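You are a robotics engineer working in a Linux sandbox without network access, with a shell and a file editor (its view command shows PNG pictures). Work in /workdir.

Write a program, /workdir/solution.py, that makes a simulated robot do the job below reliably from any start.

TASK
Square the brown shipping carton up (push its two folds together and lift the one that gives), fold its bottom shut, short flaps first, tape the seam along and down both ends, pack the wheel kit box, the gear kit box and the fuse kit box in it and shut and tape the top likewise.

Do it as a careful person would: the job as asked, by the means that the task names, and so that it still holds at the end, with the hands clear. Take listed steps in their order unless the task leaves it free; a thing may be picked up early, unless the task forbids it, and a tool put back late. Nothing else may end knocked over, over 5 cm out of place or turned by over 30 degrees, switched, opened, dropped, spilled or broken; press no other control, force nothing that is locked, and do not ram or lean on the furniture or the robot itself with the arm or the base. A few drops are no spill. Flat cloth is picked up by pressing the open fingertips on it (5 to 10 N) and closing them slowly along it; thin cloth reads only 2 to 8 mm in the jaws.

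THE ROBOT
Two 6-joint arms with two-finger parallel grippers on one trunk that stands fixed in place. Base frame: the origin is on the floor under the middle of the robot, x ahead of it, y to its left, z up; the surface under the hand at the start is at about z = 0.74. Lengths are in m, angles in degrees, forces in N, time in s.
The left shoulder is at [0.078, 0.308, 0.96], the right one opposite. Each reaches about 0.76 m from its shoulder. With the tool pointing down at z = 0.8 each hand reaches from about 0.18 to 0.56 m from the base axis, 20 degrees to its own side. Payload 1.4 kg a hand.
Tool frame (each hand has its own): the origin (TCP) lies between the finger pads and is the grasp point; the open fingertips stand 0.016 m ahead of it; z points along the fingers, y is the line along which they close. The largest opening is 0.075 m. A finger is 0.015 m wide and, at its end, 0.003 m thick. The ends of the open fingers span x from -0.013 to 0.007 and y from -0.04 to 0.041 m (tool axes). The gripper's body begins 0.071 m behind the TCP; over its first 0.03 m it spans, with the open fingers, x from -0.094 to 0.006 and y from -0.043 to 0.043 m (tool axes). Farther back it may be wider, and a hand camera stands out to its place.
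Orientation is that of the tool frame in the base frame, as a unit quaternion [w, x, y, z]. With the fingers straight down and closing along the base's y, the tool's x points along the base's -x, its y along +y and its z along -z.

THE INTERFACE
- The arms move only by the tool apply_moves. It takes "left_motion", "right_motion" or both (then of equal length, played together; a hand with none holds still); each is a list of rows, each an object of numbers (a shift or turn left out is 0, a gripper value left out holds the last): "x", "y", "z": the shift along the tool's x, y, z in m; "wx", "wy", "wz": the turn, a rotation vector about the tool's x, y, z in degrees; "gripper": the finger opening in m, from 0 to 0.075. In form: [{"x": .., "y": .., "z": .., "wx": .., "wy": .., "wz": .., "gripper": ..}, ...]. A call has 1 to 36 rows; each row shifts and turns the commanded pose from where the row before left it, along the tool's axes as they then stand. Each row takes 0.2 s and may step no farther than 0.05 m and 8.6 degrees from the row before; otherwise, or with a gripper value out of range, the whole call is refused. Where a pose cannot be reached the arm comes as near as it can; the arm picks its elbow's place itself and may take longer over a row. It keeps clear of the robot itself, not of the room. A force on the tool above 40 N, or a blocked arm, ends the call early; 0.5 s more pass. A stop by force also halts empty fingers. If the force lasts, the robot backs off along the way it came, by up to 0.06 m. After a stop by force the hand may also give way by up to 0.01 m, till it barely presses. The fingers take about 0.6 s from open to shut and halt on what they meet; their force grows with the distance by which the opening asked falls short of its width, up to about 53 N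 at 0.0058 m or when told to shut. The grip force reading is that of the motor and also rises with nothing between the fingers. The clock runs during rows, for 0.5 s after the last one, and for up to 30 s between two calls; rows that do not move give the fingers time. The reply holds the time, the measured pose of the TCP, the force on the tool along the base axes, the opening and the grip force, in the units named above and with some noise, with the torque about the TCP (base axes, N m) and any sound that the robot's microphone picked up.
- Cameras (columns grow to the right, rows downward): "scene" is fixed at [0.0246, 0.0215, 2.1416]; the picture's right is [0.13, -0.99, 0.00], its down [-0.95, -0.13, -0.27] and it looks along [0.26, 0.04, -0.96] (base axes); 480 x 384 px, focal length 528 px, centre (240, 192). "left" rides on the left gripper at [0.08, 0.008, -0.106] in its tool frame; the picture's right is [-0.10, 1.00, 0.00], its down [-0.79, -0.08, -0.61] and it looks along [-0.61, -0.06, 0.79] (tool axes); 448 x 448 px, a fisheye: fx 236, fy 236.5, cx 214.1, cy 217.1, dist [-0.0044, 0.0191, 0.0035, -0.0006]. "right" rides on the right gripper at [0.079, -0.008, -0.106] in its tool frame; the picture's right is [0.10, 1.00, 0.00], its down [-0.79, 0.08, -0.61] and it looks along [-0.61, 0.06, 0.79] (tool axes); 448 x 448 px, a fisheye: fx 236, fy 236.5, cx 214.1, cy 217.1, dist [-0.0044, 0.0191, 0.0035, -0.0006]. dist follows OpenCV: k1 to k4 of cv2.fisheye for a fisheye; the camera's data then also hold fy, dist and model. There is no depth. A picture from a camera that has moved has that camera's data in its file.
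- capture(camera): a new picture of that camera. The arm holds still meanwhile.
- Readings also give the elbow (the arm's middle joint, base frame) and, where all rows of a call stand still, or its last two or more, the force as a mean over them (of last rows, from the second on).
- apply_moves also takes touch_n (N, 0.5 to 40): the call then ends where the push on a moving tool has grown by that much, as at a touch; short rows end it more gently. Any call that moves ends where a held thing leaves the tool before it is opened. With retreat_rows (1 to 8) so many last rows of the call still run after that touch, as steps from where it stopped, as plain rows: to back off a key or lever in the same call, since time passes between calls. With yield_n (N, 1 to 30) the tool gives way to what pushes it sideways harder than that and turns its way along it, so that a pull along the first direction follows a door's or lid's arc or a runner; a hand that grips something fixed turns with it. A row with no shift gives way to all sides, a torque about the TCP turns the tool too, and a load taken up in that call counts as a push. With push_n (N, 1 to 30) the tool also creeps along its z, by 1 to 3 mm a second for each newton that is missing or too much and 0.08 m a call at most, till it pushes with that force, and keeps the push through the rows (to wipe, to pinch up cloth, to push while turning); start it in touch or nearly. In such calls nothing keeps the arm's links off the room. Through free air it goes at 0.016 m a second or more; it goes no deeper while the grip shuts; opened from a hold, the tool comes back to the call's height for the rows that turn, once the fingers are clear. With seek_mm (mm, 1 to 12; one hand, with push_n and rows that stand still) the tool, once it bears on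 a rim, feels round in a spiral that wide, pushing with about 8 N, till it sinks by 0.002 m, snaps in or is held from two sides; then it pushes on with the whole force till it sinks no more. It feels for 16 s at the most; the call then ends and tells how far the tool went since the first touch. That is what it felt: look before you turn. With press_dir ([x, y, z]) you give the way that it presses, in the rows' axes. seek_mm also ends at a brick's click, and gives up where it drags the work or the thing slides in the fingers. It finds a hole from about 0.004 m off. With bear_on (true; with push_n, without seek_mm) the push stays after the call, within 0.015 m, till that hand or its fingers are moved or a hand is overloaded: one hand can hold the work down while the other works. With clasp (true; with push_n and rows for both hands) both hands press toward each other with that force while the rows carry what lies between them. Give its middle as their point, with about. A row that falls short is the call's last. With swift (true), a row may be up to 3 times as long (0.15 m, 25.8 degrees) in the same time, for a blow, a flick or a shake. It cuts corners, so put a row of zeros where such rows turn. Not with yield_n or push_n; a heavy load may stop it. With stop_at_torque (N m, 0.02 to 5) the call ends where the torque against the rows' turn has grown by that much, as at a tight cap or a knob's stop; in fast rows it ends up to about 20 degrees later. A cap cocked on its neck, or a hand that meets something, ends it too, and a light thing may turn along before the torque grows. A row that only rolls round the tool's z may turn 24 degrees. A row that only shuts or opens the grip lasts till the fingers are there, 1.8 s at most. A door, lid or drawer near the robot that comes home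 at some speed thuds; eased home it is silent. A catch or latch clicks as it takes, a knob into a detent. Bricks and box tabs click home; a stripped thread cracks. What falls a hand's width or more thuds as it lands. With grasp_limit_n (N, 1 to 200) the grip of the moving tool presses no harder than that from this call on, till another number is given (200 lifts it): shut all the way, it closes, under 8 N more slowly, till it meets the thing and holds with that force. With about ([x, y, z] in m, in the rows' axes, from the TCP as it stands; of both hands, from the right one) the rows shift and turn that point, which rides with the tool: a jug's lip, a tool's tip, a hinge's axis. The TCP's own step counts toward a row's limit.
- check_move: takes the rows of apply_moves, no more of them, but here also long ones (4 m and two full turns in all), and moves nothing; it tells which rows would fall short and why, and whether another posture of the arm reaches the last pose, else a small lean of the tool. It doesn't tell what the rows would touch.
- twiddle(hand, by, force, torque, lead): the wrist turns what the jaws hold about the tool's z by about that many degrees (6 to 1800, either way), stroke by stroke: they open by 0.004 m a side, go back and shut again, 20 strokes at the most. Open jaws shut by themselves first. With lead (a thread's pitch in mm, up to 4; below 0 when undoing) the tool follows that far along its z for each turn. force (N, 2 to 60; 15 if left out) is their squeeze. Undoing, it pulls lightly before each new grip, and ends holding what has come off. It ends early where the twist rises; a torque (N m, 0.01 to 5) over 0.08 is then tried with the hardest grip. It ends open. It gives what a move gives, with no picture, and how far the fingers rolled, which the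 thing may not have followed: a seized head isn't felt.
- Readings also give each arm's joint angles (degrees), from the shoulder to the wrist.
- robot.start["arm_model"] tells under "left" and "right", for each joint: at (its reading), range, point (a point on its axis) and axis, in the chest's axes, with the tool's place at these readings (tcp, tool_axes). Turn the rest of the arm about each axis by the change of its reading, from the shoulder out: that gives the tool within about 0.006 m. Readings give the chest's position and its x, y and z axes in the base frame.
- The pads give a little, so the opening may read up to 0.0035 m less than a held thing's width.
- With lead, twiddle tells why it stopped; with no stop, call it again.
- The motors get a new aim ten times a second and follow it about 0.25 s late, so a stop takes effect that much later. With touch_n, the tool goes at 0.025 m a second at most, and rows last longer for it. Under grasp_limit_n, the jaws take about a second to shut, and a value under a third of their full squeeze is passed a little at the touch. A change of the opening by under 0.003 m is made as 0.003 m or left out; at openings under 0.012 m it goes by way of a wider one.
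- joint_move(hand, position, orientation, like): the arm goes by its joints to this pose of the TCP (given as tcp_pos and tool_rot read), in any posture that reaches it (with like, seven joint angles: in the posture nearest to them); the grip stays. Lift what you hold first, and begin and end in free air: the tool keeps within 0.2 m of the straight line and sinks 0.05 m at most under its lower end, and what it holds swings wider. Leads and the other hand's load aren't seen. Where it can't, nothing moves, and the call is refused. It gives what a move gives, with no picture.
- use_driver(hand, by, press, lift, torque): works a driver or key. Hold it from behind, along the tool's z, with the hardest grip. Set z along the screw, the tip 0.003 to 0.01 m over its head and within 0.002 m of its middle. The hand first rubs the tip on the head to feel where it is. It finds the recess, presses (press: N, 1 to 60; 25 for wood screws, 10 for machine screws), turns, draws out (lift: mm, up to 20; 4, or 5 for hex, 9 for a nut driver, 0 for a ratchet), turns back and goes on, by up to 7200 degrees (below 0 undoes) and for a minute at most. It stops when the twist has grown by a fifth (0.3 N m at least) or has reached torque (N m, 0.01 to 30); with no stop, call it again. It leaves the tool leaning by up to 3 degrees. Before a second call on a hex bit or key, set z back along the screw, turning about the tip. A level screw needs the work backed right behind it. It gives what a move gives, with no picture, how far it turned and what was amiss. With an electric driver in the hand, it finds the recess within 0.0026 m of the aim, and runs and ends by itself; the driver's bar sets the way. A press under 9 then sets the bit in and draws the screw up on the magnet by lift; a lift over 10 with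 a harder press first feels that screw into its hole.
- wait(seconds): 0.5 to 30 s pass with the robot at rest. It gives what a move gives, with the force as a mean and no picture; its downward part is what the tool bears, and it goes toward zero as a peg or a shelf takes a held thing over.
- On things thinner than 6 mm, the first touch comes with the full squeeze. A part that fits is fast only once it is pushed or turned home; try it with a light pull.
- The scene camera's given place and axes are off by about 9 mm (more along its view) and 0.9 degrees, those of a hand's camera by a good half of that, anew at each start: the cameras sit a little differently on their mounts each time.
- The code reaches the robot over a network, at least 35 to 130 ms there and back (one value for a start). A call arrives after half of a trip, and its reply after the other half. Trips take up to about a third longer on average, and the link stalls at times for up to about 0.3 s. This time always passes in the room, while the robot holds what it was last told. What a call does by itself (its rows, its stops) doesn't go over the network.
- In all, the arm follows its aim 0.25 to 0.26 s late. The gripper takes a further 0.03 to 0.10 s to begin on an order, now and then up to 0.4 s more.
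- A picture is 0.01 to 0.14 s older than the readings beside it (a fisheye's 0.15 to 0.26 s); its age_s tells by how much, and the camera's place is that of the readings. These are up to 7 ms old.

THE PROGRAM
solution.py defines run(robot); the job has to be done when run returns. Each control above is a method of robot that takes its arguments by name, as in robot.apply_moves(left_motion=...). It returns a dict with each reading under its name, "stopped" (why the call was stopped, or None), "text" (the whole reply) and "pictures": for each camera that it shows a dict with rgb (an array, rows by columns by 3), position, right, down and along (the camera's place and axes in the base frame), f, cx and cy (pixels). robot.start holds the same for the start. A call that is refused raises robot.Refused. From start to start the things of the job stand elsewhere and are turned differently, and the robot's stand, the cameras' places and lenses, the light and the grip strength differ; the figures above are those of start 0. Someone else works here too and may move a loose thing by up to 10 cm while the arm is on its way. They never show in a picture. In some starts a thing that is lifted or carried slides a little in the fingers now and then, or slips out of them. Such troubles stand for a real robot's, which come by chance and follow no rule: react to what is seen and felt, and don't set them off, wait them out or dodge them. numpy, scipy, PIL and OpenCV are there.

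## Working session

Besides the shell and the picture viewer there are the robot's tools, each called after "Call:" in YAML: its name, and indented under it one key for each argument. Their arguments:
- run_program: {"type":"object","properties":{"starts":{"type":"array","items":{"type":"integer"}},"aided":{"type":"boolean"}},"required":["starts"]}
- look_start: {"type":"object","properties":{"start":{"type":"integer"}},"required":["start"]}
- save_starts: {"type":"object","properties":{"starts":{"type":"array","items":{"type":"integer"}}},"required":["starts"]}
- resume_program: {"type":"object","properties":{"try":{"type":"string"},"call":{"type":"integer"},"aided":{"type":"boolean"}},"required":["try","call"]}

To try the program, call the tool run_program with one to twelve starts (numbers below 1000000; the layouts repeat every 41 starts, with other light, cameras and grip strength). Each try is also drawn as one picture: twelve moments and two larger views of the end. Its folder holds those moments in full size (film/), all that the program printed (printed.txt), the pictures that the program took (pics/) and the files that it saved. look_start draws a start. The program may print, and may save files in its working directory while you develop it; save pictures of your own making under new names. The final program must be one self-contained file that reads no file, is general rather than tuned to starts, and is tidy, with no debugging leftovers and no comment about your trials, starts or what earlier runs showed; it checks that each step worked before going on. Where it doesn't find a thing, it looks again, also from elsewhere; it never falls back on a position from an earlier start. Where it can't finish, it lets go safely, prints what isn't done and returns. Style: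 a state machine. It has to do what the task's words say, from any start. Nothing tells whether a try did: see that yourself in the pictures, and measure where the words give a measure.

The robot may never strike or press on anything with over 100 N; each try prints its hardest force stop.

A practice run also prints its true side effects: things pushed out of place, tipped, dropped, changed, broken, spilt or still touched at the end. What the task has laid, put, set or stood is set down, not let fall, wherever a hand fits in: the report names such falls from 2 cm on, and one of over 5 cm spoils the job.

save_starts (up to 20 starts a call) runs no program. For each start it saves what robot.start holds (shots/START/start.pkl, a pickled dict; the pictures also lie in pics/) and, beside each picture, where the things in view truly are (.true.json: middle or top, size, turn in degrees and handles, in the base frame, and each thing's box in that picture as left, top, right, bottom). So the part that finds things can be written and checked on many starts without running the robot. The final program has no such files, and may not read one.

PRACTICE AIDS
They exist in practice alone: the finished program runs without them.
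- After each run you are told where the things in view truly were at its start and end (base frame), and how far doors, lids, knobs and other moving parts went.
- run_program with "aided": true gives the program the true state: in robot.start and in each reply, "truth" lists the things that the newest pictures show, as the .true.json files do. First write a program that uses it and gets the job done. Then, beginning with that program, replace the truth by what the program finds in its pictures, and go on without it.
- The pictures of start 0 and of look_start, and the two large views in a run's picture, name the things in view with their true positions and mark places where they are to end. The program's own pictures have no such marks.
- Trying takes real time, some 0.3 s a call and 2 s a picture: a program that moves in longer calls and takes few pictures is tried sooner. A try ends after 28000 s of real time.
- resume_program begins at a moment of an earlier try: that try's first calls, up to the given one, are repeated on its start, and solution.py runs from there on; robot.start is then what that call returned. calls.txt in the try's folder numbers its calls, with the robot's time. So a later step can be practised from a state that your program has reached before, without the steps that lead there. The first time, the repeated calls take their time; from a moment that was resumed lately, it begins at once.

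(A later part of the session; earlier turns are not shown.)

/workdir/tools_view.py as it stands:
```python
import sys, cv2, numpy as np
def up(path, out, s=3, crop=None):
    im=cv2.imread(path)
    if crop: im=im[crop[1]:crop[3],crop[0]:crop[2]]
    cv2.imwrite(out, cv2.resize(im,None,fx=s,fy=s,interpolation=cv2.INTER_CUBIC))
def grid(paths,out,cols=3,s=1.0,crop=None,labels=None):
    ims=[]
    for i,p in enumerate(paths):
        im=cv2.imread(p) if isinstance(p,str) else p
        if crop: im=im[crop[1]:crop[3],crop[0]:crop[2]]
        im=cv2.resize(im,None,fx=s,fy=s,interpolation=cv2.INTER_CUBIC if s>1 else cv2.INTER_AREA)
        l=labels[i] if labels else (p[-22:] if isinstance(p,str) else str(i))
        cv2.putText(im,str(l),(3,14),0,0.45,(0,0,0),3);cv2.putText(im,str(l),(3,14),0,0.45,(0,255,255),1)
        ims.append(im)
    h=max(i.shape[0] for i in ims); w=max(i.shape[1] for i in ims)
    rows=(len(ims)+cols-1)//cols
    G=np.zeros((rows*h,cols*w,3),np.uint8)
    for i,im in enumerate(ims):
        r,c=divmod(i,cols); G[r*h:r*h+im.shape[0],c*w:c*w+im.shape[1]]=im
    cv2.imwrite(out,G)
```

```bash
cd /workdir && cat src/f_job.py
```

```text
# ---------------------------------------------------------------- the job

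SURVEY = {
    'left': [(16, 41, 49, 66, 58, 82), (22, 16, 136, -15, 45, 77), (-8, 2, 117, 65, 48, 97), (64, 1, 98, 78, 142, 82),
             (69, -29, 108, 72, 130, 59), (47, 14, 123, 21, 131, -51), (41, 29, 93, 69, 91, -89), (-8, 23, 77, 69, 45, -59)],
    'right': [(-31, 0, 146, 9, 54, 84), (39, -23, 120, 71, 141, 40), (-23, 44, 73, 77, 58, 46), (-6, 43, 40, 79, 115, 37),
              (13, 30, 88, 79, 127, -56), (30, 4, 115, 58, 128, -90), (9, 17, 76, 75, 59, -69), (-25, 24, 80, 65, 70, -67)]}
BERTHS = [(0.033, -0.03, 10, 0.022, -3), (-0.033, 0.0, -5, 0.0, 0), (0.033, 0.058, 9, -0.023, 18)]
SIGHT = unit([-0.2, 0, 1])
STANCES = [{'left': (-20, 24), 'right': (20, 24)}, {'left': (10, 33), 'right': (50, 33)}]
LIMITS = dict(survey=3, look=120, decide=200, lay=12, open=8, square=4, tumble=9, fold_short=16, fold_long=16, tape=10,
              inspect=6, put_back=8, pack=24, recover=12)


class Job:
    """The state machine. Each state is a method that returns the next one; `decide` picks it by what was last seen."""

    def __init__(self, robot):
        self.rig, self.tries = Rig(robot), collections.Counter()
        self.carton, self.gun, self.kits = Carton(), Gun(), kits()
        self.before, self.mat, self.gun_home, self.taped, self.packed = None, None, None, 0, 0

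    def run(self):
        state = self.survey
        while state and self.tries[state.__name__] < LIMITS[state.__name__]:
            self.tries[state.__name__] += 1
            try:
                state = state()
            except Trouble as trouble:
                print('%s: %s' % (state.__name__, trouble))
                state = self.recover
        if state:
            self.give_up()

    # ------------------------------------------------------------ seeing

    def viewpoint(self, hand, target, turn, pitch, distance):
        """The tool's pose whose camera shows the target, as nearly at that turn, pitch and distance as the arm can."""
        camera, pitches = self.rig.arms[hand].mount.p, sorted(range(0, 61, 3), key=lambda other: abs(other - pitch))
        for share, farther, pitch in itertools.product((1, 0.7, 0.4, 0), (1, 0.85, 1.2), pitches):
            R = down(azimuth(target - shoulder(hand)) + share * turn, pitch)
            goal = Pose(target - R @ (camera + farther * distance * SIGHT), R)
            if reachable({hand: goal}, margin=5):
                return goal
        raise Trouble('the %s hand cannot look at %s' % (hand, np.round(target, 2)))

    def views_of(self, target, stance, distance=0.42):
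        self.rig.move({hand: self.viewpoint(hand, target, *stance[hand], distance) for hand in stance},
                      grip=dict.fromkeys(stance, 0.075), rest=SETTLE, **TRAVEL)
        views = [self.rig.view(hand) for hand in stance]
        if len(stance) == 2:
            self.rig.regain()
        return views

    def survey(self):
        """Look around with both hands, calibrate the arms by the pictures and find the things in them."""
        rig, views, roll = self.rig, [], 8 * (self.tries['survey'] - 1) * np.eye(6)[5]
        for pair in zip(*SURVEY.values()):
            rig.move({hand: forward(hand, q + roll) for hand, q in zip(HANDS, pair)}, rest=SETTLE, **TRAVEL)
            views += [rig.view(hand) for hand in HANDS]
        errors, share = calibrate(views, {hand: arm.mount for hand, arm in rig.arms.items()})
        for hand, arm in rig.arms.items():
            arm.errors = errors[hand]
        for view in views:
            view.pose = camera_pose(view.hand, view.q, rig.arms[view.hand].mount, errors[view.hand])
        self.carton, self.gun, *anchors = (thing.found(views) for thing in (self.carton, self.gun, *self.kits))
        rows = [[kit.but(pose=anchor.pose).moved(kit.seat - anchor.seat).snapped(views, 0.016, 6) for kit in self.kits]
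                for anchor in anchors]
        self.kits = max(rows, key=lambda row: sum(kit.fit for kit in row))
        if share < 0.3 or min(self.carton.fit, self.gun.fit, np.mean([kit.fit for kit in self.kits])) < Thing.sure / 2:
            return self.survey
        self.mat = np.median([kit.pose.p - kit.seat for kit in self.kits], 0)
        return self.look

    def look(self):
        """Find the carton: as the last step was to leave it, or as it was before that step."""
        views, aim = [], self.carton
        for stance in STANCES:
            views += self.views_of(aim.pose.p, stance)
            seen = self.carton.refined(views)
            if seen.fit < 1.25 * seen.sure:
                seen = best([seen] + [guess.refined(views, 60) for guess in (self.carton, self.before) if guess])
            if seen.fit < seen.sure:
                seen = best([seen] + [self.carton.moved(side * 0.2 * Y).refined(views, 30) for side in (1, -1)])
            if seen.fit > 1.25 * seen.sure and seen.near(aim, 0.05, 180):
                break
            aim = seen if seen.fit > seen.sure else aim
        if seen.fit < seen.sure:
            raise Trouble('the carton is not to be seen')
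        self.carton = self.before = seen.folded(90, slice(self.taped)).rested()
        return self.decide

    def find(self, hand, thing):
        """Look for a kit box or the gun where it should be, then around there and from elsewhere."""
        views, target, thing = [], thing.pose.p, thing.but(screens=self.carton.pose.at(self.carton.panels()))
        for stance, distance in (((0, 8), 0.32), ((25, 25), 0.4), ((-25, 35), 0.42)):
            views += self.views_of(target, {hand: stance}, distance)
            seen = thing.refined(views)
            if seen.fit < 1.5 * seen.sure:
                seen = best([seen, self.settled(thing.found(views)).checked(views)])
            if seen.fit > seen.sure:
                return seen
        raise Trouble('the %s is not to be seen' % thing.name)

    def settled(self, thing):
        """The thing at the height of what it stands on."""
        if not isinstance(thing, Kit):
            return thing
        padded = self.carton.holds(thing) or (np.abs(thing.pose.p - self.mat)[:2] < (0.14, 0.075)).all()
        return thing.moved((TABLE + 0.008 * padded - thing.pose.p[2]) * Z)

    # ------------------------------------------------------------ deciding

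    def place(self, step):
        """Where the carton, a kit or the gun is to be for a step: within reach, and clear of the other things."""
        x, y, _ = self.mat
        near, left, right = max(x - 0.1, 0.39), min(y - 0.22, -0.05), max(y - 0.44, self.gun.pose.p[1] + 0.26, -0.28)
        return np.array({'spin': (x - 0.07, y - 0.35), 'square': (max(x - 0.125, 0.39), y - 0.395),
                         'tumble': (max(x - 0.08, 0.39), left), 'fold': (near, left),
                         'tape': (max(near, 0.44), min(y - 0.225, -0.145)), 'pack': (near, right),
                         'stage': (max(x - 0.155, 0.31), self.carton.pose.p[1] + (0.23, 0.235, 0.28)[self.packed % 3]),
                         'gun': (max(x - 0.07, 0.42), y - 0.64)}[step])

    def astray(self, step, yaw, distance=0.02, turn=5):
        return (np.linalg.norm(self.carton.pose.p[:2] - self.place(step)) > distance
                or abs(wrap(self.carton.yaw - yaw, 360 if self.carton.spread < 10 else 180)) > turn)

    def decide(self):
        carton = self.carton
        if self.rig.cut():
            return self.inspect
        if carton.spread < 10:
            return self.lay if self.astray('square', 90) else self.open
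        if carton.turns == 0 and abs(carton.spread - 90) > 5:
            return self.square
        if self.gun_home and (self.taped == 2 or carton.turns != (1, 3)[self.taped]):
            return self.put_back
        if self.taped == 2:
            return None
        if carton.turns != (1, 3)[self.taped]:
            return self.tumble
        if self.taped and self.packed < 3:
            return self.pack
        return self.fold_short if min(carton.bends(Y, -Y)) < 70 and max(carton.bends(X, -X)) < 30 else self.fold_long

    # ------------------------------------------------------------ the steps

    def lay(self):
        turn = wrap(90 - self.carton.yaw)
        self.carton = slide(self.rig, self.carton, self.place('spin' if abs(turn) > 40 else 'square'), np.clip(turn, -40, 40))
        return self.look

    def open(self):
        self.carton = prise(self.rig, self.carton, min(24 + self.tries['open'], 27))
        return self.look

    def square(self):
        self.carton = square(self.rig, self.carton, 135, 6 * self.tries['square'])
        return self.look

    def tumble(self):
        if self.carton.turns == 1 and self.astray('fold', 90, 0.06, 12):
            self.carton = shift(self.rig, self.carton, self.place('fold'), 90)
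        else:
            self.carton = tumble(self.rig, self.carton, self.place('tumble'))
        return self.look

    def fold_short(self):
        fresh = [side for side in (-Y, Y) if self.carton.bends(side)[0] < 35]
        if self.astray('fold', 90, 0.04, 10):
            self.carton = shift(self.rig, self.carton, self.place('fold'), 90)
        elif fresh:
            self.carton = crease(self.rig, self.carton, fresh[0], 0.5)
        else:
            self.carton = overfold(self.rig, self.carton, 8)
        return self.look

    def fold_long(self):
        fresh = [side for side in (-X, X) if self.carton.bends(side)[0] < 38]
        if self.astray('tape', 128, 0.02, 4.5):
            self.carton = shift(self.rig, self.carton, self.place('tape'), 127)
        elif fresh:
            self.carton = crease(self.rig, self.carton, fresh[0], 4)
        else:
            return self.tape
        return self.look

    def find_gun(self):
        seen = self.find('right', self.gun)
        self.gun = seen.but(on_edge=False)
        if seen.on_edge:
            self.gun = topple(self.rig, self.gun)
            raise Trouble('the tape gun stood on its edge')

    def take_gun(self, grasp):
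        self.gun = take(self.rig, 'right', self.gun, grasp)
        self.gun_home = self.gun_home or self.gun

    def move_gun(self, after):
        grasp = turning_grasp(self.gun, after)
        self.take_gun(grasp)
        self.rig.move(*({'right': carried(at, grasp, 0.012)} for at in (self.gun, after)), step=0.015, turn=4)
        self.gun = put(self.rig, after, 0.058)

    def tape(self):
        """Lay the gun ready if need be, hold the long flaps shut with the left hand and tape with the right one."""
        rig, wall = self.rig, self.mat[1] - 0.885
        self.carton = hold_shut(rig, self.carton)
        self.find_gun()
        if not handy(self.gun, wall, 3):
            self.move_gun(handy_place(self.gun, self.place('gun'), wall))
            self.find_gun()
        self.take_gun(TAPING_GRASP)
        low, high = carried(self.gun, TAPING_GRASP, 0.07), eased('right', carried(self.gun.moved(0.03 * Y), TAPING_GRASP, 0.2))
        rig.move({'right': low}, {'right': high}, step=0.02)
        tape(rig, self.carton)
        rig.move({'right': high}, arc=True, step=0.04, turn=6)
        rig.move({'right': low}, step=0.02)
        put(rig, self.gun, 0.058)
        return self.inspect

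    def inspect(self):
        """The seam counts as taped if it stays shut and the tape shows all along it and down both ends."""
        self.carton = self.carton.sealed(self.taped + 1)
        self.look()
        views = (self.views_of(self.carton.site.at((0, 0.06, 0.05)), {'left': (0, 33)}, 0.36)
                 + self.views_of(self.carton.site.at((0, -0.112, 0.03)), {'right': (75, 20)}, 0.3))
        shut, bare = min(self.carton.bends(X, -X)) > 70, self.carton.bare_spots(views)
        if shut and (not bare or self.tries['inspect'] >= 3):
            if bare:
                print('Not done: covering all of the %s seam and its ends with tape' % ('bottom', 'top')[self.taped])
            self.taped, self.tries['inspect'] = self.taped + 1, 0
        self.carton = self.carton.sealed(self.taped)
        self.rig.heard.clear()
        return self.decide

    def put_back(self):
        self.find_gun()
        if self.gun.near(self.gun_home, 0.02, 10):
            self.gun_home = None
            return self.look
        self.move_gun(self.gun_home)
        return self.put_back

    def pack(self):
        """Bring the next kit box a step nearer to its berth. One that was lost over the carton may lie in it unseen."""
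        if self.astray('pack', 90, 0.03, 8):
            self.carton = shift(self.rig, self.carton, self.place('pack'), 90)
            return self.look
        kit, berth, stage = self.kits[self.packed], BERTHS[self.packed], self.place('stage')
        hand = 'right' if self.carton.holds(kit) or stowing_grasp(kit, berth, stage) else 'left'
        self.rig.move({other: PARK[other] for other in HANDS if other != hand}, **TRAVEL)
        try:
            kit = self.find(hand, kit)
        except Trouble:
            if not self.carton.holds(kit):
                raise
        self.kits[self.packed] = kit
        if not self.carton.holds(kit):
            if hand == 'left':
                self.kits[self.packed] = hand_over(self.rig, kit, self.carton, stage)
                return self.pack
            grasp = stowing_grasp(kit, berth, stage)
            if grasp is None:
                return self.pack
            kit = self.kits[self.packed] = stow(self.rig, kit, grasp, self.carton, berth)
        self.look()
        self.packed += self.carton.holds(kit)
        return self.decide

    # ------------------------------------------------------------ when something goes wrong

    def recover(self):
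        """Draw the hands back. What one of them still holds goes back; what it has lost is sought below it."""
        rig = self.rig
        if rig.held and rig.empty():
            (hand, thing, grasp), rig.held = rig.held, None
            lost = self.settled(thing.moved(((rig.pose(hand) @ grasp.inverse()).p - thing.pose.p) * [1, 1, 0]))
            if isinstance(thing, Kit):
                self.kits[self.packed] = lost
            else:
                self.gun = lost
        withdraw(rig)
        if rig.held:
            hand, thing, grasp = rig.held
            rig.move(raised({hand: rig.goal(hand)}, max(1.0 - rig.goal(hand).p[2], 0)))
            rig.move({hand: eased(hand, carried(thing, grasp, 0.2))}, arc=True, step=0.04, turn=6)
            put(rig, thing)
        return self.survey if self.mat is None else self.look

    def give_up(self):
        with contextlib.suppress(Trouble):
            self.recover()
        with contextlib.suppress(Trouble):
            if self.rig.held:
                let_go(self.rig)
            withdraw(self.rig)
        steps = ['squaring the carton up', 'shutting and taping its bottom', *('packing the ' + kit.name for kit in self.kits),
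                 'shutting and taping its top']
        done = (self.carton.turns > 0) + self.taped + self.packed
        print('Not done: ' + ', '.join(steps[done:] + ['putting the tape gun back'] * bool(self.gun_home)))


def run(robot):
    Job(robot).run()
```

```bash
cd /workdir && cat src/e_skills.py
```

```text
# ---------------------------------------------------------------- squaring the carton up and moving it

SHUT = dict.fromkeys(HANDS, 0.0)
TRAVEL = dict(arc=True, step=0.05, turn=8)
SETTLE = 4  # rows at rest before a picture, which is older than the readings
PARK = {'left': Pose((0.3, 0.42, 1.03), down(0, 20)), 'right': Pose((0.33, -0.36, 1.08), down(0, 20))}


def reachable(*keys, margin=3):
    return all(inverse(hand, goal)[1] > margin for key in keys for hand, goal in key.items())


def eased(hand, goal, about=None):
    """The goal, leant about the fingertips (or that point) toward the shoulder as far as the arm needs to reach it."""
    about = goal.at(TIP) if about is None else about
    axis = np.cross(about - shoulder(hand), Z)
    leant = (Pose(about, rot(axis, angle)) @ goal.shifted(-about) for angle in range(0, 61, 3))
    return next((pose for pose in leant if reachable({hand: pose}, margin=5)), goal)


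def easy(key):
    return {hand: eased(hand, goal) for hand, goal in key.items()}


def raised(key, by):
    return easy({hand: goal.free().shifted(by * Z) for hand, goal in key.items()})


def pointing(hand, points):
    """The most upright way for the fingers to touch all of these points, or None."""
    for pitch in range(10, 56, 5):
        R = down(azimuth(np.mean(points, 0) - shoulder(hand)), pitch)
        if reachable(*({hand: touch(point, R)} for point in points), margin=12):
            return R


def drag(rig, paths, press):
    """Press the shut fingertips on the first point of their path and draw them along it."""
    tools = {hand: pointing(hand, path) for hand, path in paths.items()}
    if any(R is None for R in tools.values()):
        raise Trouble('the fingertips cannot reach there')
    pulls = {hand: np.vstack([np.zeros(3), -0.55 * unit(np.diff(path, axis=0) + 1e-9)]) for hand, path in paths.items()}
    keys = [{hand: touch(paths[hand][k], R, force=press * (Z + pulls[hand][k])) for hand, R in tools.items()} for k in range(5)]
    rig.move(raised(keys[0], 0.05), grip=dict.fromkeys(tools, 0.0), **TRAVEL)
    rig.move(raised(keys[0], 0.01), *keys, step=0.012, turn=3, rest=1)
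    rig.move(raised(keys[-1], 0.01), raised(keys[-1], 0.06))


def slide(rig, carton, place, turn):
    """Slide the flat carton to the place and turn it."""
    way = heading(90 - turn / 2)
    arm = way * min(np.array([0.155, 0.095]) / np.maximum(np.abs(way @ carton.pose.R)[::2], 1e-6))

    def tracks(arms, turn):
        return {hand: [carton.moved(t * (place - carton.pose.p), t * turn).pose.at(arm @ carton.pose.R)
                       for t in np.linspace(0, 1, 5)] for hand, arm in arms.items()}

    place = np.r_[place[:2], carton.pose.p[2]]
    paths = tracks({'left': arm, 'right': -arm}, turn)
    if pointing('left', paths['left']) is None:
        paths, turn = tracks({'right': np.zeros(3)}, 0), 0
    drag(rig, paths, 6)
    return carton.moved(place - carton.pose.p, turn)


def ridge(angle):
    """Where the fold that gives is, from the carton's foot, at that spread."""
    return np.array([0, -Carton.LENGTH / 2 - Carton.WIDTH * cos(angle), Carton.WIDTH * sin(angle)])


def block(lean, force, gap=0.0):
    """The left fingertips on the table, beside the fold that stays down. They chatter if they slide tip first, so
    they wait there for the right hand to bring the carton up to them."""
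    return touch((0, Carton.LENGTH / 2 + 0.005 + gap, 0), down(0, 15, -lean), force=(0, force, 5.5))


def prise(rig, carton, push):
    """Push the two folds together and lift the right one. If they come no nearer, the carton is laid down again."""
    def hands(angle, force, gap=0.0):
        tip = ridge(angle) - (0, 0.005 + gap, np.interp(angle, [0, 8, 90], [0, 0.003, 0.02]))
        tool = down(0, 15, np.interp(angle, [8, 45, 100], [-3, 5, 20]))
        back = max(force - (np.interp(force, [10, 20], [10, 3]) if angle == 0 else 3), 0)
        return carton.foot.key(left=block(35 + max(angle - 30, 0) / 5, back, max(gap - 0.022, 0)),
                               right=touch(tip, tool, force=(0, -force, 3 if angle == 0 else -1.5)))

    def span():
        return np.linalg.norm(rig.pose('left').at(TIP) - rig.pose('right').at(TIP))

    carton = carton.moved(0.01 * carton.site.R[:, 1])
    rig.move(raised(hands(0, 0, 0.022), 0.05), grip=SHUT, **TRAVEL)
    rig.move(raised(hands(0, 0, 0.022), 0.006), hands(0, 0, 0.022), *(hands(0, force) for force in range(3, 18)), step=0.01)
    flat = span()
    rig.move(*(hands(0, force) for force in range(18, push + 1)), hands(8, push), hands(16, 0.8 * push), step=0.005)
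    rig.move(hands(26, 10), hands(40, 6), hands(55, 3.5), step=0.012)
    if span() < flat - 0.025:
        carton = carton.opened(45)
        rig.move(*(hands(angle, 3.5) for angle in (70, 85, 100)), step=0.012)
        rig.move(*(hands(angle, 0) for angle in (85, 70, 55, 40)), hands(30, 0, 0.03), step=0.02)
    else:
        rig.move(*(hands(angle, 3) for angle in (40, 25, 5)), hands(5, 0, 0.03), step=0.02)
    rig.move(raised(hands(60, 0, 0.085), 0.04))
    return carton


def square(rig, carton, most, hold):
    """Straddle the upper right fold and bend the walls past square, since they spring back."""
    def fork(angle, effort=1.0):
        lead = min(0.012, 0.025 * cos(angle) / sin(angle)) - 0.003
        tip = ridge(angle) + (0, lead, np.interp(angle, [70, 95], [-0.012, -0.02]))
        goal = touch(tip, down(0, 15, 25), (0, -0.03, 0.016),
                     -effort * np.interp(angle, [45, 70, 100, 135], [0, 2.5, 3.5, 2]) * Y)
        return goal.loaded(goal.at((0, 0.03, 0.016)), effort * np.interp(angle, [85, 105, 135], [0, 7, 6]) * Z)

    carton = carton.moved(0.008 * carton.site.R[:, 1])
    foot, first = carton.foot, carton.spread
    away = foot.key(left=block(48, 0), right=fork(first, 0).shifted(-0.033 * Y))
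    rig.move(raised(away, 0.06), grip={'left': 0.0, 'right': 0.06}, **TRAVEL)
    rig.move(raised(away, 0.006), foot.key(left=block(48, 0), right=fork(first, 0).shifted(-0.02 * Y)),
             *(foot.key(left=block(48, 1.5), right=fork(a)) for a in np.linspace(first, 105, 7)), step=0.012)
    rig.move(foot.key(left=block(48, 0, 0.04).free().shifted(0.03 * Z)),
             foot.key(left=block(35, 0, 0.14).free().shifted(0.16 * Z)))
    rig.move(*(foot.key(right=fork(a)) for a in np.linspace(110, most, 5)), step=0.01)
    rig.wait(hold)
    rig.move(*(foot.key(right=fork(a, k)) for a, k in zip(np.linspace(most, 85, 7), np.linspace(0.7, 0, 7))), step=0.012)
    rig.move(foot.key(right=fork(85, 0).shifted((0, -0.03, 0.05))))
    return carton.opened(90)


def clasp(site, point, pitch, gap=0.0, force=0.0, lean=38):
    """The closed fingertips of both hands against the end walls, on either side of the point."""
    return site.key(**{hand: touch(point + side * (0.116 + gap) * Y, down(0, pitch, -lean * side), (-0.003, 0, 0.016),
                                   side * force * Y) for hand, side in SIDE.items()})


def tumble(rig, carton, place):
    """Lift the carton by its end walls, off its centre, so that it swings by a quarter turn, and set it down."""
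    pivot = np.array([(-0.03, 0, 0), (-0.04, 0, -0.008), (-0.032, 0, 0)][carton.turns])
    after, site = carton.tipped(90).placed(place, 90), carton.site
    top = max(carton.tipped(a).pose.p[2] + (rot(Y, a) @ pivot)[2] for a in range(0, 91, 10)) + 0.012
    end = rot(Y, 90) @ pivot

    def aloft(t, height, pitch):
        between = site.toward(after.site, t)
        return clasp(between, (pivot + t * (end - pivot)) * [1, 1, 0] + (height - between.p[2]) * Z, pitch, force=5.5)

    low = site.at(pivot)[2]
    last = next((pitch for pitch in range(-15, 24, 3) if reachable(aloft(1, top, pitch), clasp(after.site, end, pitch))), 24)
    first = min(last + 70, 62)
    rig.move(raised(clasp(site, pivot, first, 0.04), 0.1), grip=SHUT, **TRAVEL)
    rig.move(clasp(site, pivot, first, 0.02))
    rig.move(clasp(site, pivot, first), aloft(0, low, first), step=0.008)
    rig.move(*(aloft(t, low + rise * (top - low), first + roll * (last - first))
               for t, rise, roll in ((0.1, 0.4, 0.15), (0.5, 0.8, 0.45), (0.9, 1, 0.8), (1, 1, 1))), step=0.012, turn=4, rest=4)
    rig.move(clasp(after.site, end - 0.004 * Z, last, force=5.5), clasp(after.site, end, last, 0.003), step=0.006)
    rig.move(clasp(after.site, end, last + 10, 0.025), raised(clasp(after.site, end, 20, 0.05), 0.1), step=0.015)
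    return after


def shift(rig, carton, place, yaw):
    """Take the standing carton by its end walls and slide it to the place and the direction."""
    after = carton.placed(place, yaw)
    sites = [carton.site.toward(after.site, t) for t in np.linspace(0, 1, 5)]
    point, lean = (-0.035 * X, 26) if min(carton.bends(Y, -Y)) > 70 else (0 * X, 38)

    def finger(hand, site, pitch, steeper, gap=0.0, force=0.0):
        return clasp(site, point + 0.002 * steeper * Z, pitch, gap, force, lean - steeper)[hand]

    def ease(hand, way):
        return min(12, *(inverse(hand, finger(hand, site, *way, 0.02))[1] for site in sites))

    choices = [(pitch, steeper) for steeper in (0, 8, 15) for pitch in range(10, 71, 5)]
    ways = {hand: max(choices, key=functools.partial(ease, hand)) for hand in HANDS}

    def hands(site, gap=0.0, force=0.0):
        return {hand: finger(hand, site, *way, gap, force) for hand, way in ways.items()}

    rig.move(raised(hands(sites[0], 0.035), 0.13), grip=SHUT, **TRAVEL)
    rig.move(hands(sites[0], 0.02))
    rig.move(hands(sites[0]), *(hands(site, force=6) for site in sites), hands(sites[-1], 0.02), step=0.008, turn=3)
    rig.move(raised(hands(sites[-1], 0.035), 0.13))
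    return after


# ---------------------------------------------------------------- folding the flaps


def facing(side, angle):
    """The directions along and across a flap on that side, at that angle."""
    return cos(angle) * Z - sin(angle) * side, sin(angle) * Z + cos(angle) * side


def on_flap(site, hand, side, angle, radius, lean, gap=0.0, push=0.0, press=0.0, twist=0.0):
    """The shut fingertips on the outside of the flap on that side (at a radius below zero: on its wall), pushing
    across it and pressing toward its hinge. At a lean of 40 the fingers' edge stands upright."""
    along, across = facing(side, angle)
    hinge = 0.111 * side + 0.047 * Z if side[1] else 0.077 * side + (0, 0.045, 0.051)
    point, force = hinge + radius * along + (0.002 + gap) * across, push * across + press * along
    if side[0] > 0:
        return site.key(left=touch(point + 0.003 * across, rot(Y, 1.7 * lean - 25) @ down(-90, 42), force=force))
    corner = (np.interp(angle, [60, 130], [-0.008, 0.007]), 0, 0.016)
    tools = (rot(Y, -tilt) @ down(azimuth(-side) + twist, lean) for tilt in range(4, 41, 3))
    goals = [site @ touch(point, tool, corner, force) for tool in tools]
    return {hand: next((goal for goal in goals if reachable({hand: goal}, margin=6)), goals[-1])}


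def crease(rig, carton, side, hold):
    """Fold a flap down level while the other hand backs the wall opposite, and let it spring back halfway.

    The fingers' slanting edge pushes it from above, because the open tube collapses when squeezed from end to end.
    """
    hand, other = HANDS if side.sum() > 0 else HANDS[::-1]
    flap = functools.partial(on_flap, carton.site, hand, side)
    brace = functools.partial(on_flap, carton.site, other, -side, 0, -0.012, 43, twist=25 * side[0])
    rig.move(raised(flap(0, 0.056, 0, 0.025), 0.05) | raised(brace(0.03), 0.1), grip=SHUT, **TRAVEL)
    rig.move(flap(0, 0.06, 0, 0.025) | brace(0.01), step=0.02)
    angle, more = 10, 0.0
    for _ in range(14):
        push = (1 if side[1] else 1.45) * (np.interp(angle, [0, 30, 45], [2, 4.5, 6.5]) + np.clip(more, -2, 5))
        radius, lean, gap, press = (np.interp(angle, [20, 40], [0.056, 0.062]), np.interp(angle, [44, 88], [0, 20]),
                                    0.022 * max(sin(36 - angle), 0), np.interp(angle, [25, 40], [3, 0]))
        rig.move(flap(angle, radius, lean, gap, push, press) | brace(0, max(push * cos(angle) - 2, 1)), step=0.008)
        lag = (rig.pose(hand).at(TIP) - rig.goal(hand).at(TIP)) @ carton.site.R @ facing(side, angle)[1]
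        if angle == 90:
            break
        angle, more = min(angle + np.clip(11 - 900 * lag, -5, 16), 90), more + 250 * lag
    rig.wait(hold)
    rig.move(flap(50, 0.062, 20) | brace(0.01), easy(flap(15, 0.11, 30)) | raised(brace(0.03), 0.1), step=0.02)
    return carton.folded(50, carton.upper(side))


def overfold(rig, carton, hold):
    """Bend both short flaps deep into the carton, so that they spring back no farther than to level."""
    def both(*stroke):
        return on_flap(carton.site, 'left', Y, *stroke) | on_flap(carton.site, 'right', -Y, *stroke)

    rig.move(both(10, 0.11, 35), grip=SHUT, **TRAVEL)
    rig.move(both(25, 0.062, 35), both(55, 0.06, 35, 0, 1.5), both(90, 0.058, 35, 0, 4.5), both(115, 0.055, 30, 0, 5),
             both(135, 0.052, 24, 0, 5.5), both(148, 0.05, 20, 0, 6), step=0.01)
    rig.wait(hold)
    rig.move(both(125, 0.052, 27), both(90, 0.058, 35), both(45, 0.062, 35), both(10, 0.11, 35), step=0.015)
    return carton.folded(90, carton.upper(Y), carton.upper(-Y))


def straddle(site, up, force=0.0):
    """The left fingertips over the two long flaps, one on each."""
    return site.key(left=touch((0, 0.045, 0.051 + up), down(-90, 42), (0, 0, 0.014), force * Z))


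def hold_shut(rig, carton):
    rig.move(straddle(carton.site, 0.09), grip={'left': 0.07}, **TRAVEL)
    rig.move(straddle(carton.site, 0.06), straddle(carton.site, 0.03, 3), straddle(carton.site, 0.012, 10), step=0.01)
    rig.move(straddle(carton.site, 0.004, 13.5), grip={'left': 0.052}, rest=2)
    return carton.folded(90, carton.upper(X), carton.upper(-X))


# ---------------------------------------------------------------- picking up and setting down


def carried(thing, grasp, up=0.0):
    """The goal of the tool that holds the thing that far above its pose."""
    pose = thing.pose.shifted(up * Z)
    return (pose @ grasp).loaded(pose.at(thing.CENTRE), -thing.weight * Z)


def take(rig, hand, thing, grasp):
    """Look at the thing once more from just above it, and grasp it."""
    rig.move(raised({hand: thing.pose @ grasp}, thing.rise), grip={hand: 0.075}, **TRAVEL)
    rig.move(raised({hand: thing.pose @ grasp}, 0.06), rest=SETTLE)
    thing = thing.checked([rig.view(hand)])
    if thing.fit < thing.sure:
        raise Trouble('the %s is no longer where it was' % thing.name)
    rig.move(raised({hand: thing.pose @ grasp}, 0.035), {hand: thing.pose @ grasp}, step=0.012, rest=2)
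    if not -0.006 < rig.grip(hand, 0.0, thing.squeeze) - thing.width < 0.006 + 0.03 * abs(grasp.R[2, 1]):
        rig.grip(hand, 0.075)
        raise Trouble('the fingers missed the ' + thing.name)
    rig.held = hand, thing, grasp
    return thing


def grasp_seen(rig):
    """The grasp as the hand's own picture shows it, since things settle and slide in the fingers."""
    hand, thing, grasp = rig.held
    view, pose = rig.view(hand), rig.pose(hand) @ grasp.inverse()
    slips = np.mgrid[-14:15, -4:5, -22:13].reshape(3, -1).T / 1000
    support = view.support(*thing.but(pose=pose).seen(view), (slips @ pose.R.T)[:, None], rough=True).mean(1)
    if support.max() < 0.12:
        raise Trouble('the %s has slipped in the fingers' % thing.name)
    return grasp.shifted(-slips[support.argmax()])


def lower(rig, thing):
    """Lower the held thing to that pose; by how much it stays above it."""
    hand, _, grasp = rig.held
    rig.move({hand: carried(thing, grasp, 0.01)}, step=0.015)
    rig.move({hand: (thing.pose @ grasp).loaded(thing.pose.p, 1.5 * Z)}, step=0.005, rest=2)
    if rig.empty():
        raise Trouble('the %s has slipped from the fingers' % thing.name)
    return rig.pose(hand).p[2] - rig.goal(hand).p[2]


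def release(rig, rise, opening):
    hand = rig.held[0]
    rig.grip(hand, opening)
    here, rig.held = {hand: rig.goal(hand)}, None
    rig.move(raised(here, 0.035), step=0.012)
    rig.move(raised(here, rise))


def put(rig, thing, opening=0.075):
    """Set the held thing down in that pose, let go and rise."""
    lower(rig, thing)
    release(rig, thing.rise, opening)
    return thing


def let_go(rig):
    """Lower the held thing straight down till something bears it, and open the fingers."""
    hand = rig.held[0]
    with contextlib.suppress(Trouble):
        while max(rig.pose(hand).p[2] - 0.015, TABLE) < rig.goal(hand).p[2]:
            rig.move({hand: rig.goal(hand).shifted(-0.01 * Z)}, step=0.005)
    release(rig, 0.08, 0.075)


def withdraw(rig):
    """Draw the low hands back along their fingers and up."""
    for hand in HANDS:
        goal = rig.goal(hand)
        if goal.p[2] < 1.0:
            back = eased(hand, goal.free().shifted(-0.04 * goal.R[:, 2]))
            rig.move({hand: back}, raised({hand: back}, np.clip(0.98 - back.p[2], 0.01, 0.12)), step=0.015)
    rig.regain()


# ---------------------------------------------------------------- the tape gun

TAPING_GRASP = Pose(Gun.GRIP, down(180, -20))


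def handy(gun, wall, margin):
    """Whether the right hand can take the gun for taping where it lies, with its wrist motor clear of the wall."""
    goal = gun.pose @ TAPING_GRASP
    points, axes, _ = links('right', inverse('right', goal)[0])
    return (reachable({'right': goal}, {'right': goal.shifted(0.04 * Z)}, margin=margin)
            and (points[4] - 0.075 * axes[4])[1] > wall + 0.036 + 0.003 * margin)


def handy_place(gun, place, wall):
    """The gun, turned and moved toward the place no more than it takes to be handy."""
    way = np.r_[place - gun.pose.p[:2], 0]
    for share, turn in itertools.product(np.linspace(0, 1, 5), range(0, 80 - round(gun.yaw), 5)):
        if handy(gun.moved(share * way, turn), wall, 9):
            return gun.moved(share * way, turn)
    raise Trouble('the tape gun cannot be taken')


def turning_grasp(gun, after):
    grasps = [Pose(Gun.GRIP, down(0, pitch)) for pitch in range(10, 51, 5)]
    easy_ones = (g for g in grasps if reachable(*({'right': carried(at, g, 0.012)} for at in (gun, after)), margin=8))
    return next(easy_ones, grasps[-1])


def topple(rig, gun):
    """Tip the gun that stands on its edge over by the top of its roll, on to the side that it should lie on."""
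    edge = np.array([Gun.ROLL[0], 0.029, -0.029])
    drag(rig, {'right': [gun.pose.at(edge + rot(X, -angle) @ (0, -0.02, 0.11)) for angle in np.linspace(0, 48, 5)]}, 5)
    return gun.moved(0.075 * gun.pose.R[:, 1])


def rolling(site, grasp, along, up, slope, out=0.0, lift=0.0):
    """The gun on the seam, with the roller at that place, the handle at that slope, and a force on the roller.

    Held out level, the hand stands a little higher and points a little higher than it reads. Along the seam's near
    end the arm's joints turn back, and the roller trails sideways.
    """
    R = rot(Y, 4) @ rot(X, slope) @ np.column_stack([-Y, Z, -X])
    roller = np.array([np.interp(along, [0.03, 0.08, 0.115, 0.123], [-0.0055, 0.001, 0.001, -0.005]), along, up - 0.006])
    goal = carried(Gun().but(pose=Pose(roller - R @ Gun.ROLLER, R)), grasp)
    return site.key(right=goal.loaded(roller, np.array([0, out, lift])))


def trail(rig, *keys, step=0.005):
    """Move the gun through the keys; by how far its roller stays behind."""
    rig.move(*keys, step=step, turn=4)
    roller = rig.held[2].inverse().at(Gun.ROLLER)
    return np.linalg.norm((rig.pose('right').at(roller) - rig.goal('right').at(roller))[:2])


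def tape(rig, carton):
    """Roll the tape up the far end, along the seam and down the near end, and cut it there."""
    site, end, top = carton.site, 0.123, 0.065
    rig.heard.clear()
    rig.move(easy(rolling(site, TAPING_GRASP, -0.18, 0.15, 90)), arc=True, step=0.04, turn=6)
    roll = functools.partial(rolling, site, grasp_seen(rig))
    press = functools.partial(on_flap, site @ Pose((-0.006, 0.034, 0), np.eye(3)), 'left', X, 90)
    rig.move(roll(-end - 0.03, 0.07, 100), roll(-end - 0.025, -0.005, 100), step=0.015, rest=1)
    trail(rig, roll(-end, -0.005, 100), roll(-end, -0.005, 100, -5.5), roll(-end, 0.045, 100, -5.5),
          roll(-end, 0.057, 100, -2.5))
    if 'rip' not in rig.heard:
        raise Trouble('the tape has not taken on the end wall')
    if all(trail(rig, roll(-0.11, up, 98), roll(-0.094, up, 95)) > 0.011 for up in (0.068, 0.075, 0.082)):
        raise Trouble('the roller does not come over the edge')
    if trail(rig, roll(-0.092, top, 95, -1, 6), roll(-0.08, top, 90, -1, 8), roll(-0.04, top, 76, 0, 8)) > 0.035:
        raise Trouble('the roller has caught on the carton')
    rig.move(straddle(site, 0.03))
    rig.move(press(-0.03, 35, 0.035), grip={'left': 0.0})
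    rig.move(press(0.012, 35, 0.015), press(0.012, 35, -0.002, 16), step=0.012)
    if trail(rig, roll(0, top, 55, 0, 8), roll(0.04, top, 38, 0, 8), roll(0.08, top, 28, 0, 8), step=0.008) > 0.035:
        raise Trouble('the roller has caught on the carton')
    trail(rig, roll(0.115, top, 25, 0, 7), roll(0.125, top, 25, 0, 3), roll(0.132, 0.06, 25), roll(0.13, 0.035, 28),
          roll(end, 0.035, 28, 6), roll(end, -0.008, 34, 6))
    for slope in range(40, 65, 4):
        if not rig.cut():
            trail(rig, roll(end, -0.008, slope, 5))
    rig.move(roll(end + 0.035, -0.005, 45), step=0.008)
    rig.move(press(0.012, 35, 0.04))
    rig.move({'left': PARK['left']}, **TRAVEL)
    rig.move(roll(end + 0.04, 0.12, 55), roll(-0.1, 0.12, 75), easy(roll(-0.18, 0.15, 90)))


# ---------------------------------------------------------------- the kit boxes


def grasp_of(kit, along=0.0, pitch=0.0, lean=0.0):
    """The tool's pose in the kit's own axes: across its width, with the higher fingertip well below its top."""
    return touch((along, 0, max(kit.size[2] - 0.018 - 0.03 * sin(lean), 0.03 * sin(lean))), down(0, pitch, lean))


def hand_over(rig, kit, carton, place):
    """The left hand sets the kit down where the right one reaches it."""
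    kit = kit.headed(-90)
    after = kit.but(pose=Pose((*place, TABLE), rot(Z, -90)))
    beside = kit.but(pose=Pose((kit.pose.p[0], min(kit.pose.p[1], place[1] + 0.1), kit.pose.p[2]), after.pose.R))
    room = max(carton.site.local(kit.pose.p)[1] - 0.13, 0.02)
    pitches = [pitch for pitch in range(8, 57, 8) if 0.094 * cos(pitch) - 0.071 * sin(pitch) < room][:2]
    grasps = (grasp_of(kit, 0, pitch, lean) for lean in range(0, 37, 3) for pitch in pitches)
    grasp = next((g for g in grasps if reachable(*({'left': carried(at, g, 0.015)} for at in (kit, beside)))), None)
    if grasp is None:
        raise Trouble('the %s is out of reach' % kit.name)
    kit = take(rig, 'left', kit, grasp)
    rig.move(*({'left': carried(at, grasp, up)} for at, up in ((kit, 0.012), (beside, 0.012), (after, 0.02))), step=0.02)
    return put(rig, after)


def stowing_grasp(kit, berth, stage):
    """The right hand's grasp for that berth, if it reaches the kit. At the hand-over place it may lean to do so."""
    way, (off, pitch) = kit.pose.p[:2] - stage, berth[3:]
    grasps = (grasp_of(kit, off, pitch + more) for more in (range(0, 19, 3) if np.linalg.norm(way) < 0.03 else [0]))
    if way[1] > -0.016:
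        return next((g for g in grasps if reachable({'right': carried(kit.headed(90), g)}, margin=9)), None)


def stow(rig, kit, grasp, carton, berth):
    """The right hand sets the kit on the carton's floor, at the only angle at which the gripper fits in there."""
    across, along, tilt, off, pitch = berth
    tool = carton.site @ Pose((across, along, -0.047), rot(Y, -tilt) @ rot(Z, 90)) @ grasp_of(kit, off, pitch)
    after = kit.but(pose=tool @ grasp.inverse())
    kit = take(rig, 'right', kit.headed(90), grasp)
    rig.move(*({'right': eased('right', carried(at, grasp, 0.235))} for at in (kit, after)))
    rig.move({'right': carried(after, grasp, 0.14)}, step=0.015)
    for spot in (after, after.moved(math.copysign(0.007, across) * carton.site.R[:, 0])):
        rig.move({'right': carried(spot, grasp, 0.055)}, step=0.015)
        if lower(rig, spot) < 0.024:
            release(rig, 0.18, kit.width + 0.006)
            return spot
    raise Trouble('something is in the way of the ' + kit.name)
```

```bash
cd /workdir && ls runs/081_start177 runs/081_start177/pics | head -40; cat runs/081_start177/printed.txt; wc -l runs/081_start177/calls.txt; cat zoom.py
```

```text
runs/081_start177:
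calls.txt
film
film.png
pics
printed.txt
solution.py

runs/081_start177/pics:
000_left.json
000_left.png
000_right.json
000_right.png
000_scene.json
000_scene.png
002_left.json
002_left.png
003_right.json
003_right.png
006_left.json
006_left.png
007_right.json
007_right.png
010_left.json
010_left.png
011_right.json
011_right.png
014_left.json
014_left.png
015_right.json
015_right.png
018_left.json
018_left.png
019_right.json
019_right.png
021_left.json
021_left.png
022_right.json
022_right.png
025_left.json
pack: the fingers missed the wheel kit box
pack: stopped in row 7 (right hand): the held thing left the tool; the commanded pose is now the measured one
pack: stopped in row 6 (right hand): the held thing left the tool; the commanded pose is now the measured one
Not done: shutting and taping its top
648 runs/081_start177/calls.txt
"""zoom.py RUN_start:call ... : the inspection pair at that call, enlarged"""
import sys,glob,cv2,numpy as np
from tools_view import grid
out=[];lab=[]
for a in sys.argv[1:]:
    d,c=a.split(':'); d='runs/'+d
    P=[p for p in sorted(glob.glob(d+'/pics/*.png'),key=lambda p:int(p.split('/')[-1].split('_')[0])) if not p.split('/')[-1].startswith('000')]
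    C=[l.split()[-1] for l in open(d+'/calls.txt')]; idx=[i for i,c in enumerate(C) if c=='capture']; k=idx.index(int(c))
    for p in P[k:k+2]: out.append(cv2.imread(p)[25:185,140:320][::-1,::-1]); lab.append(a[9:])
grid(out,'v/a.png',4,s=2.2,labels=lab)
```

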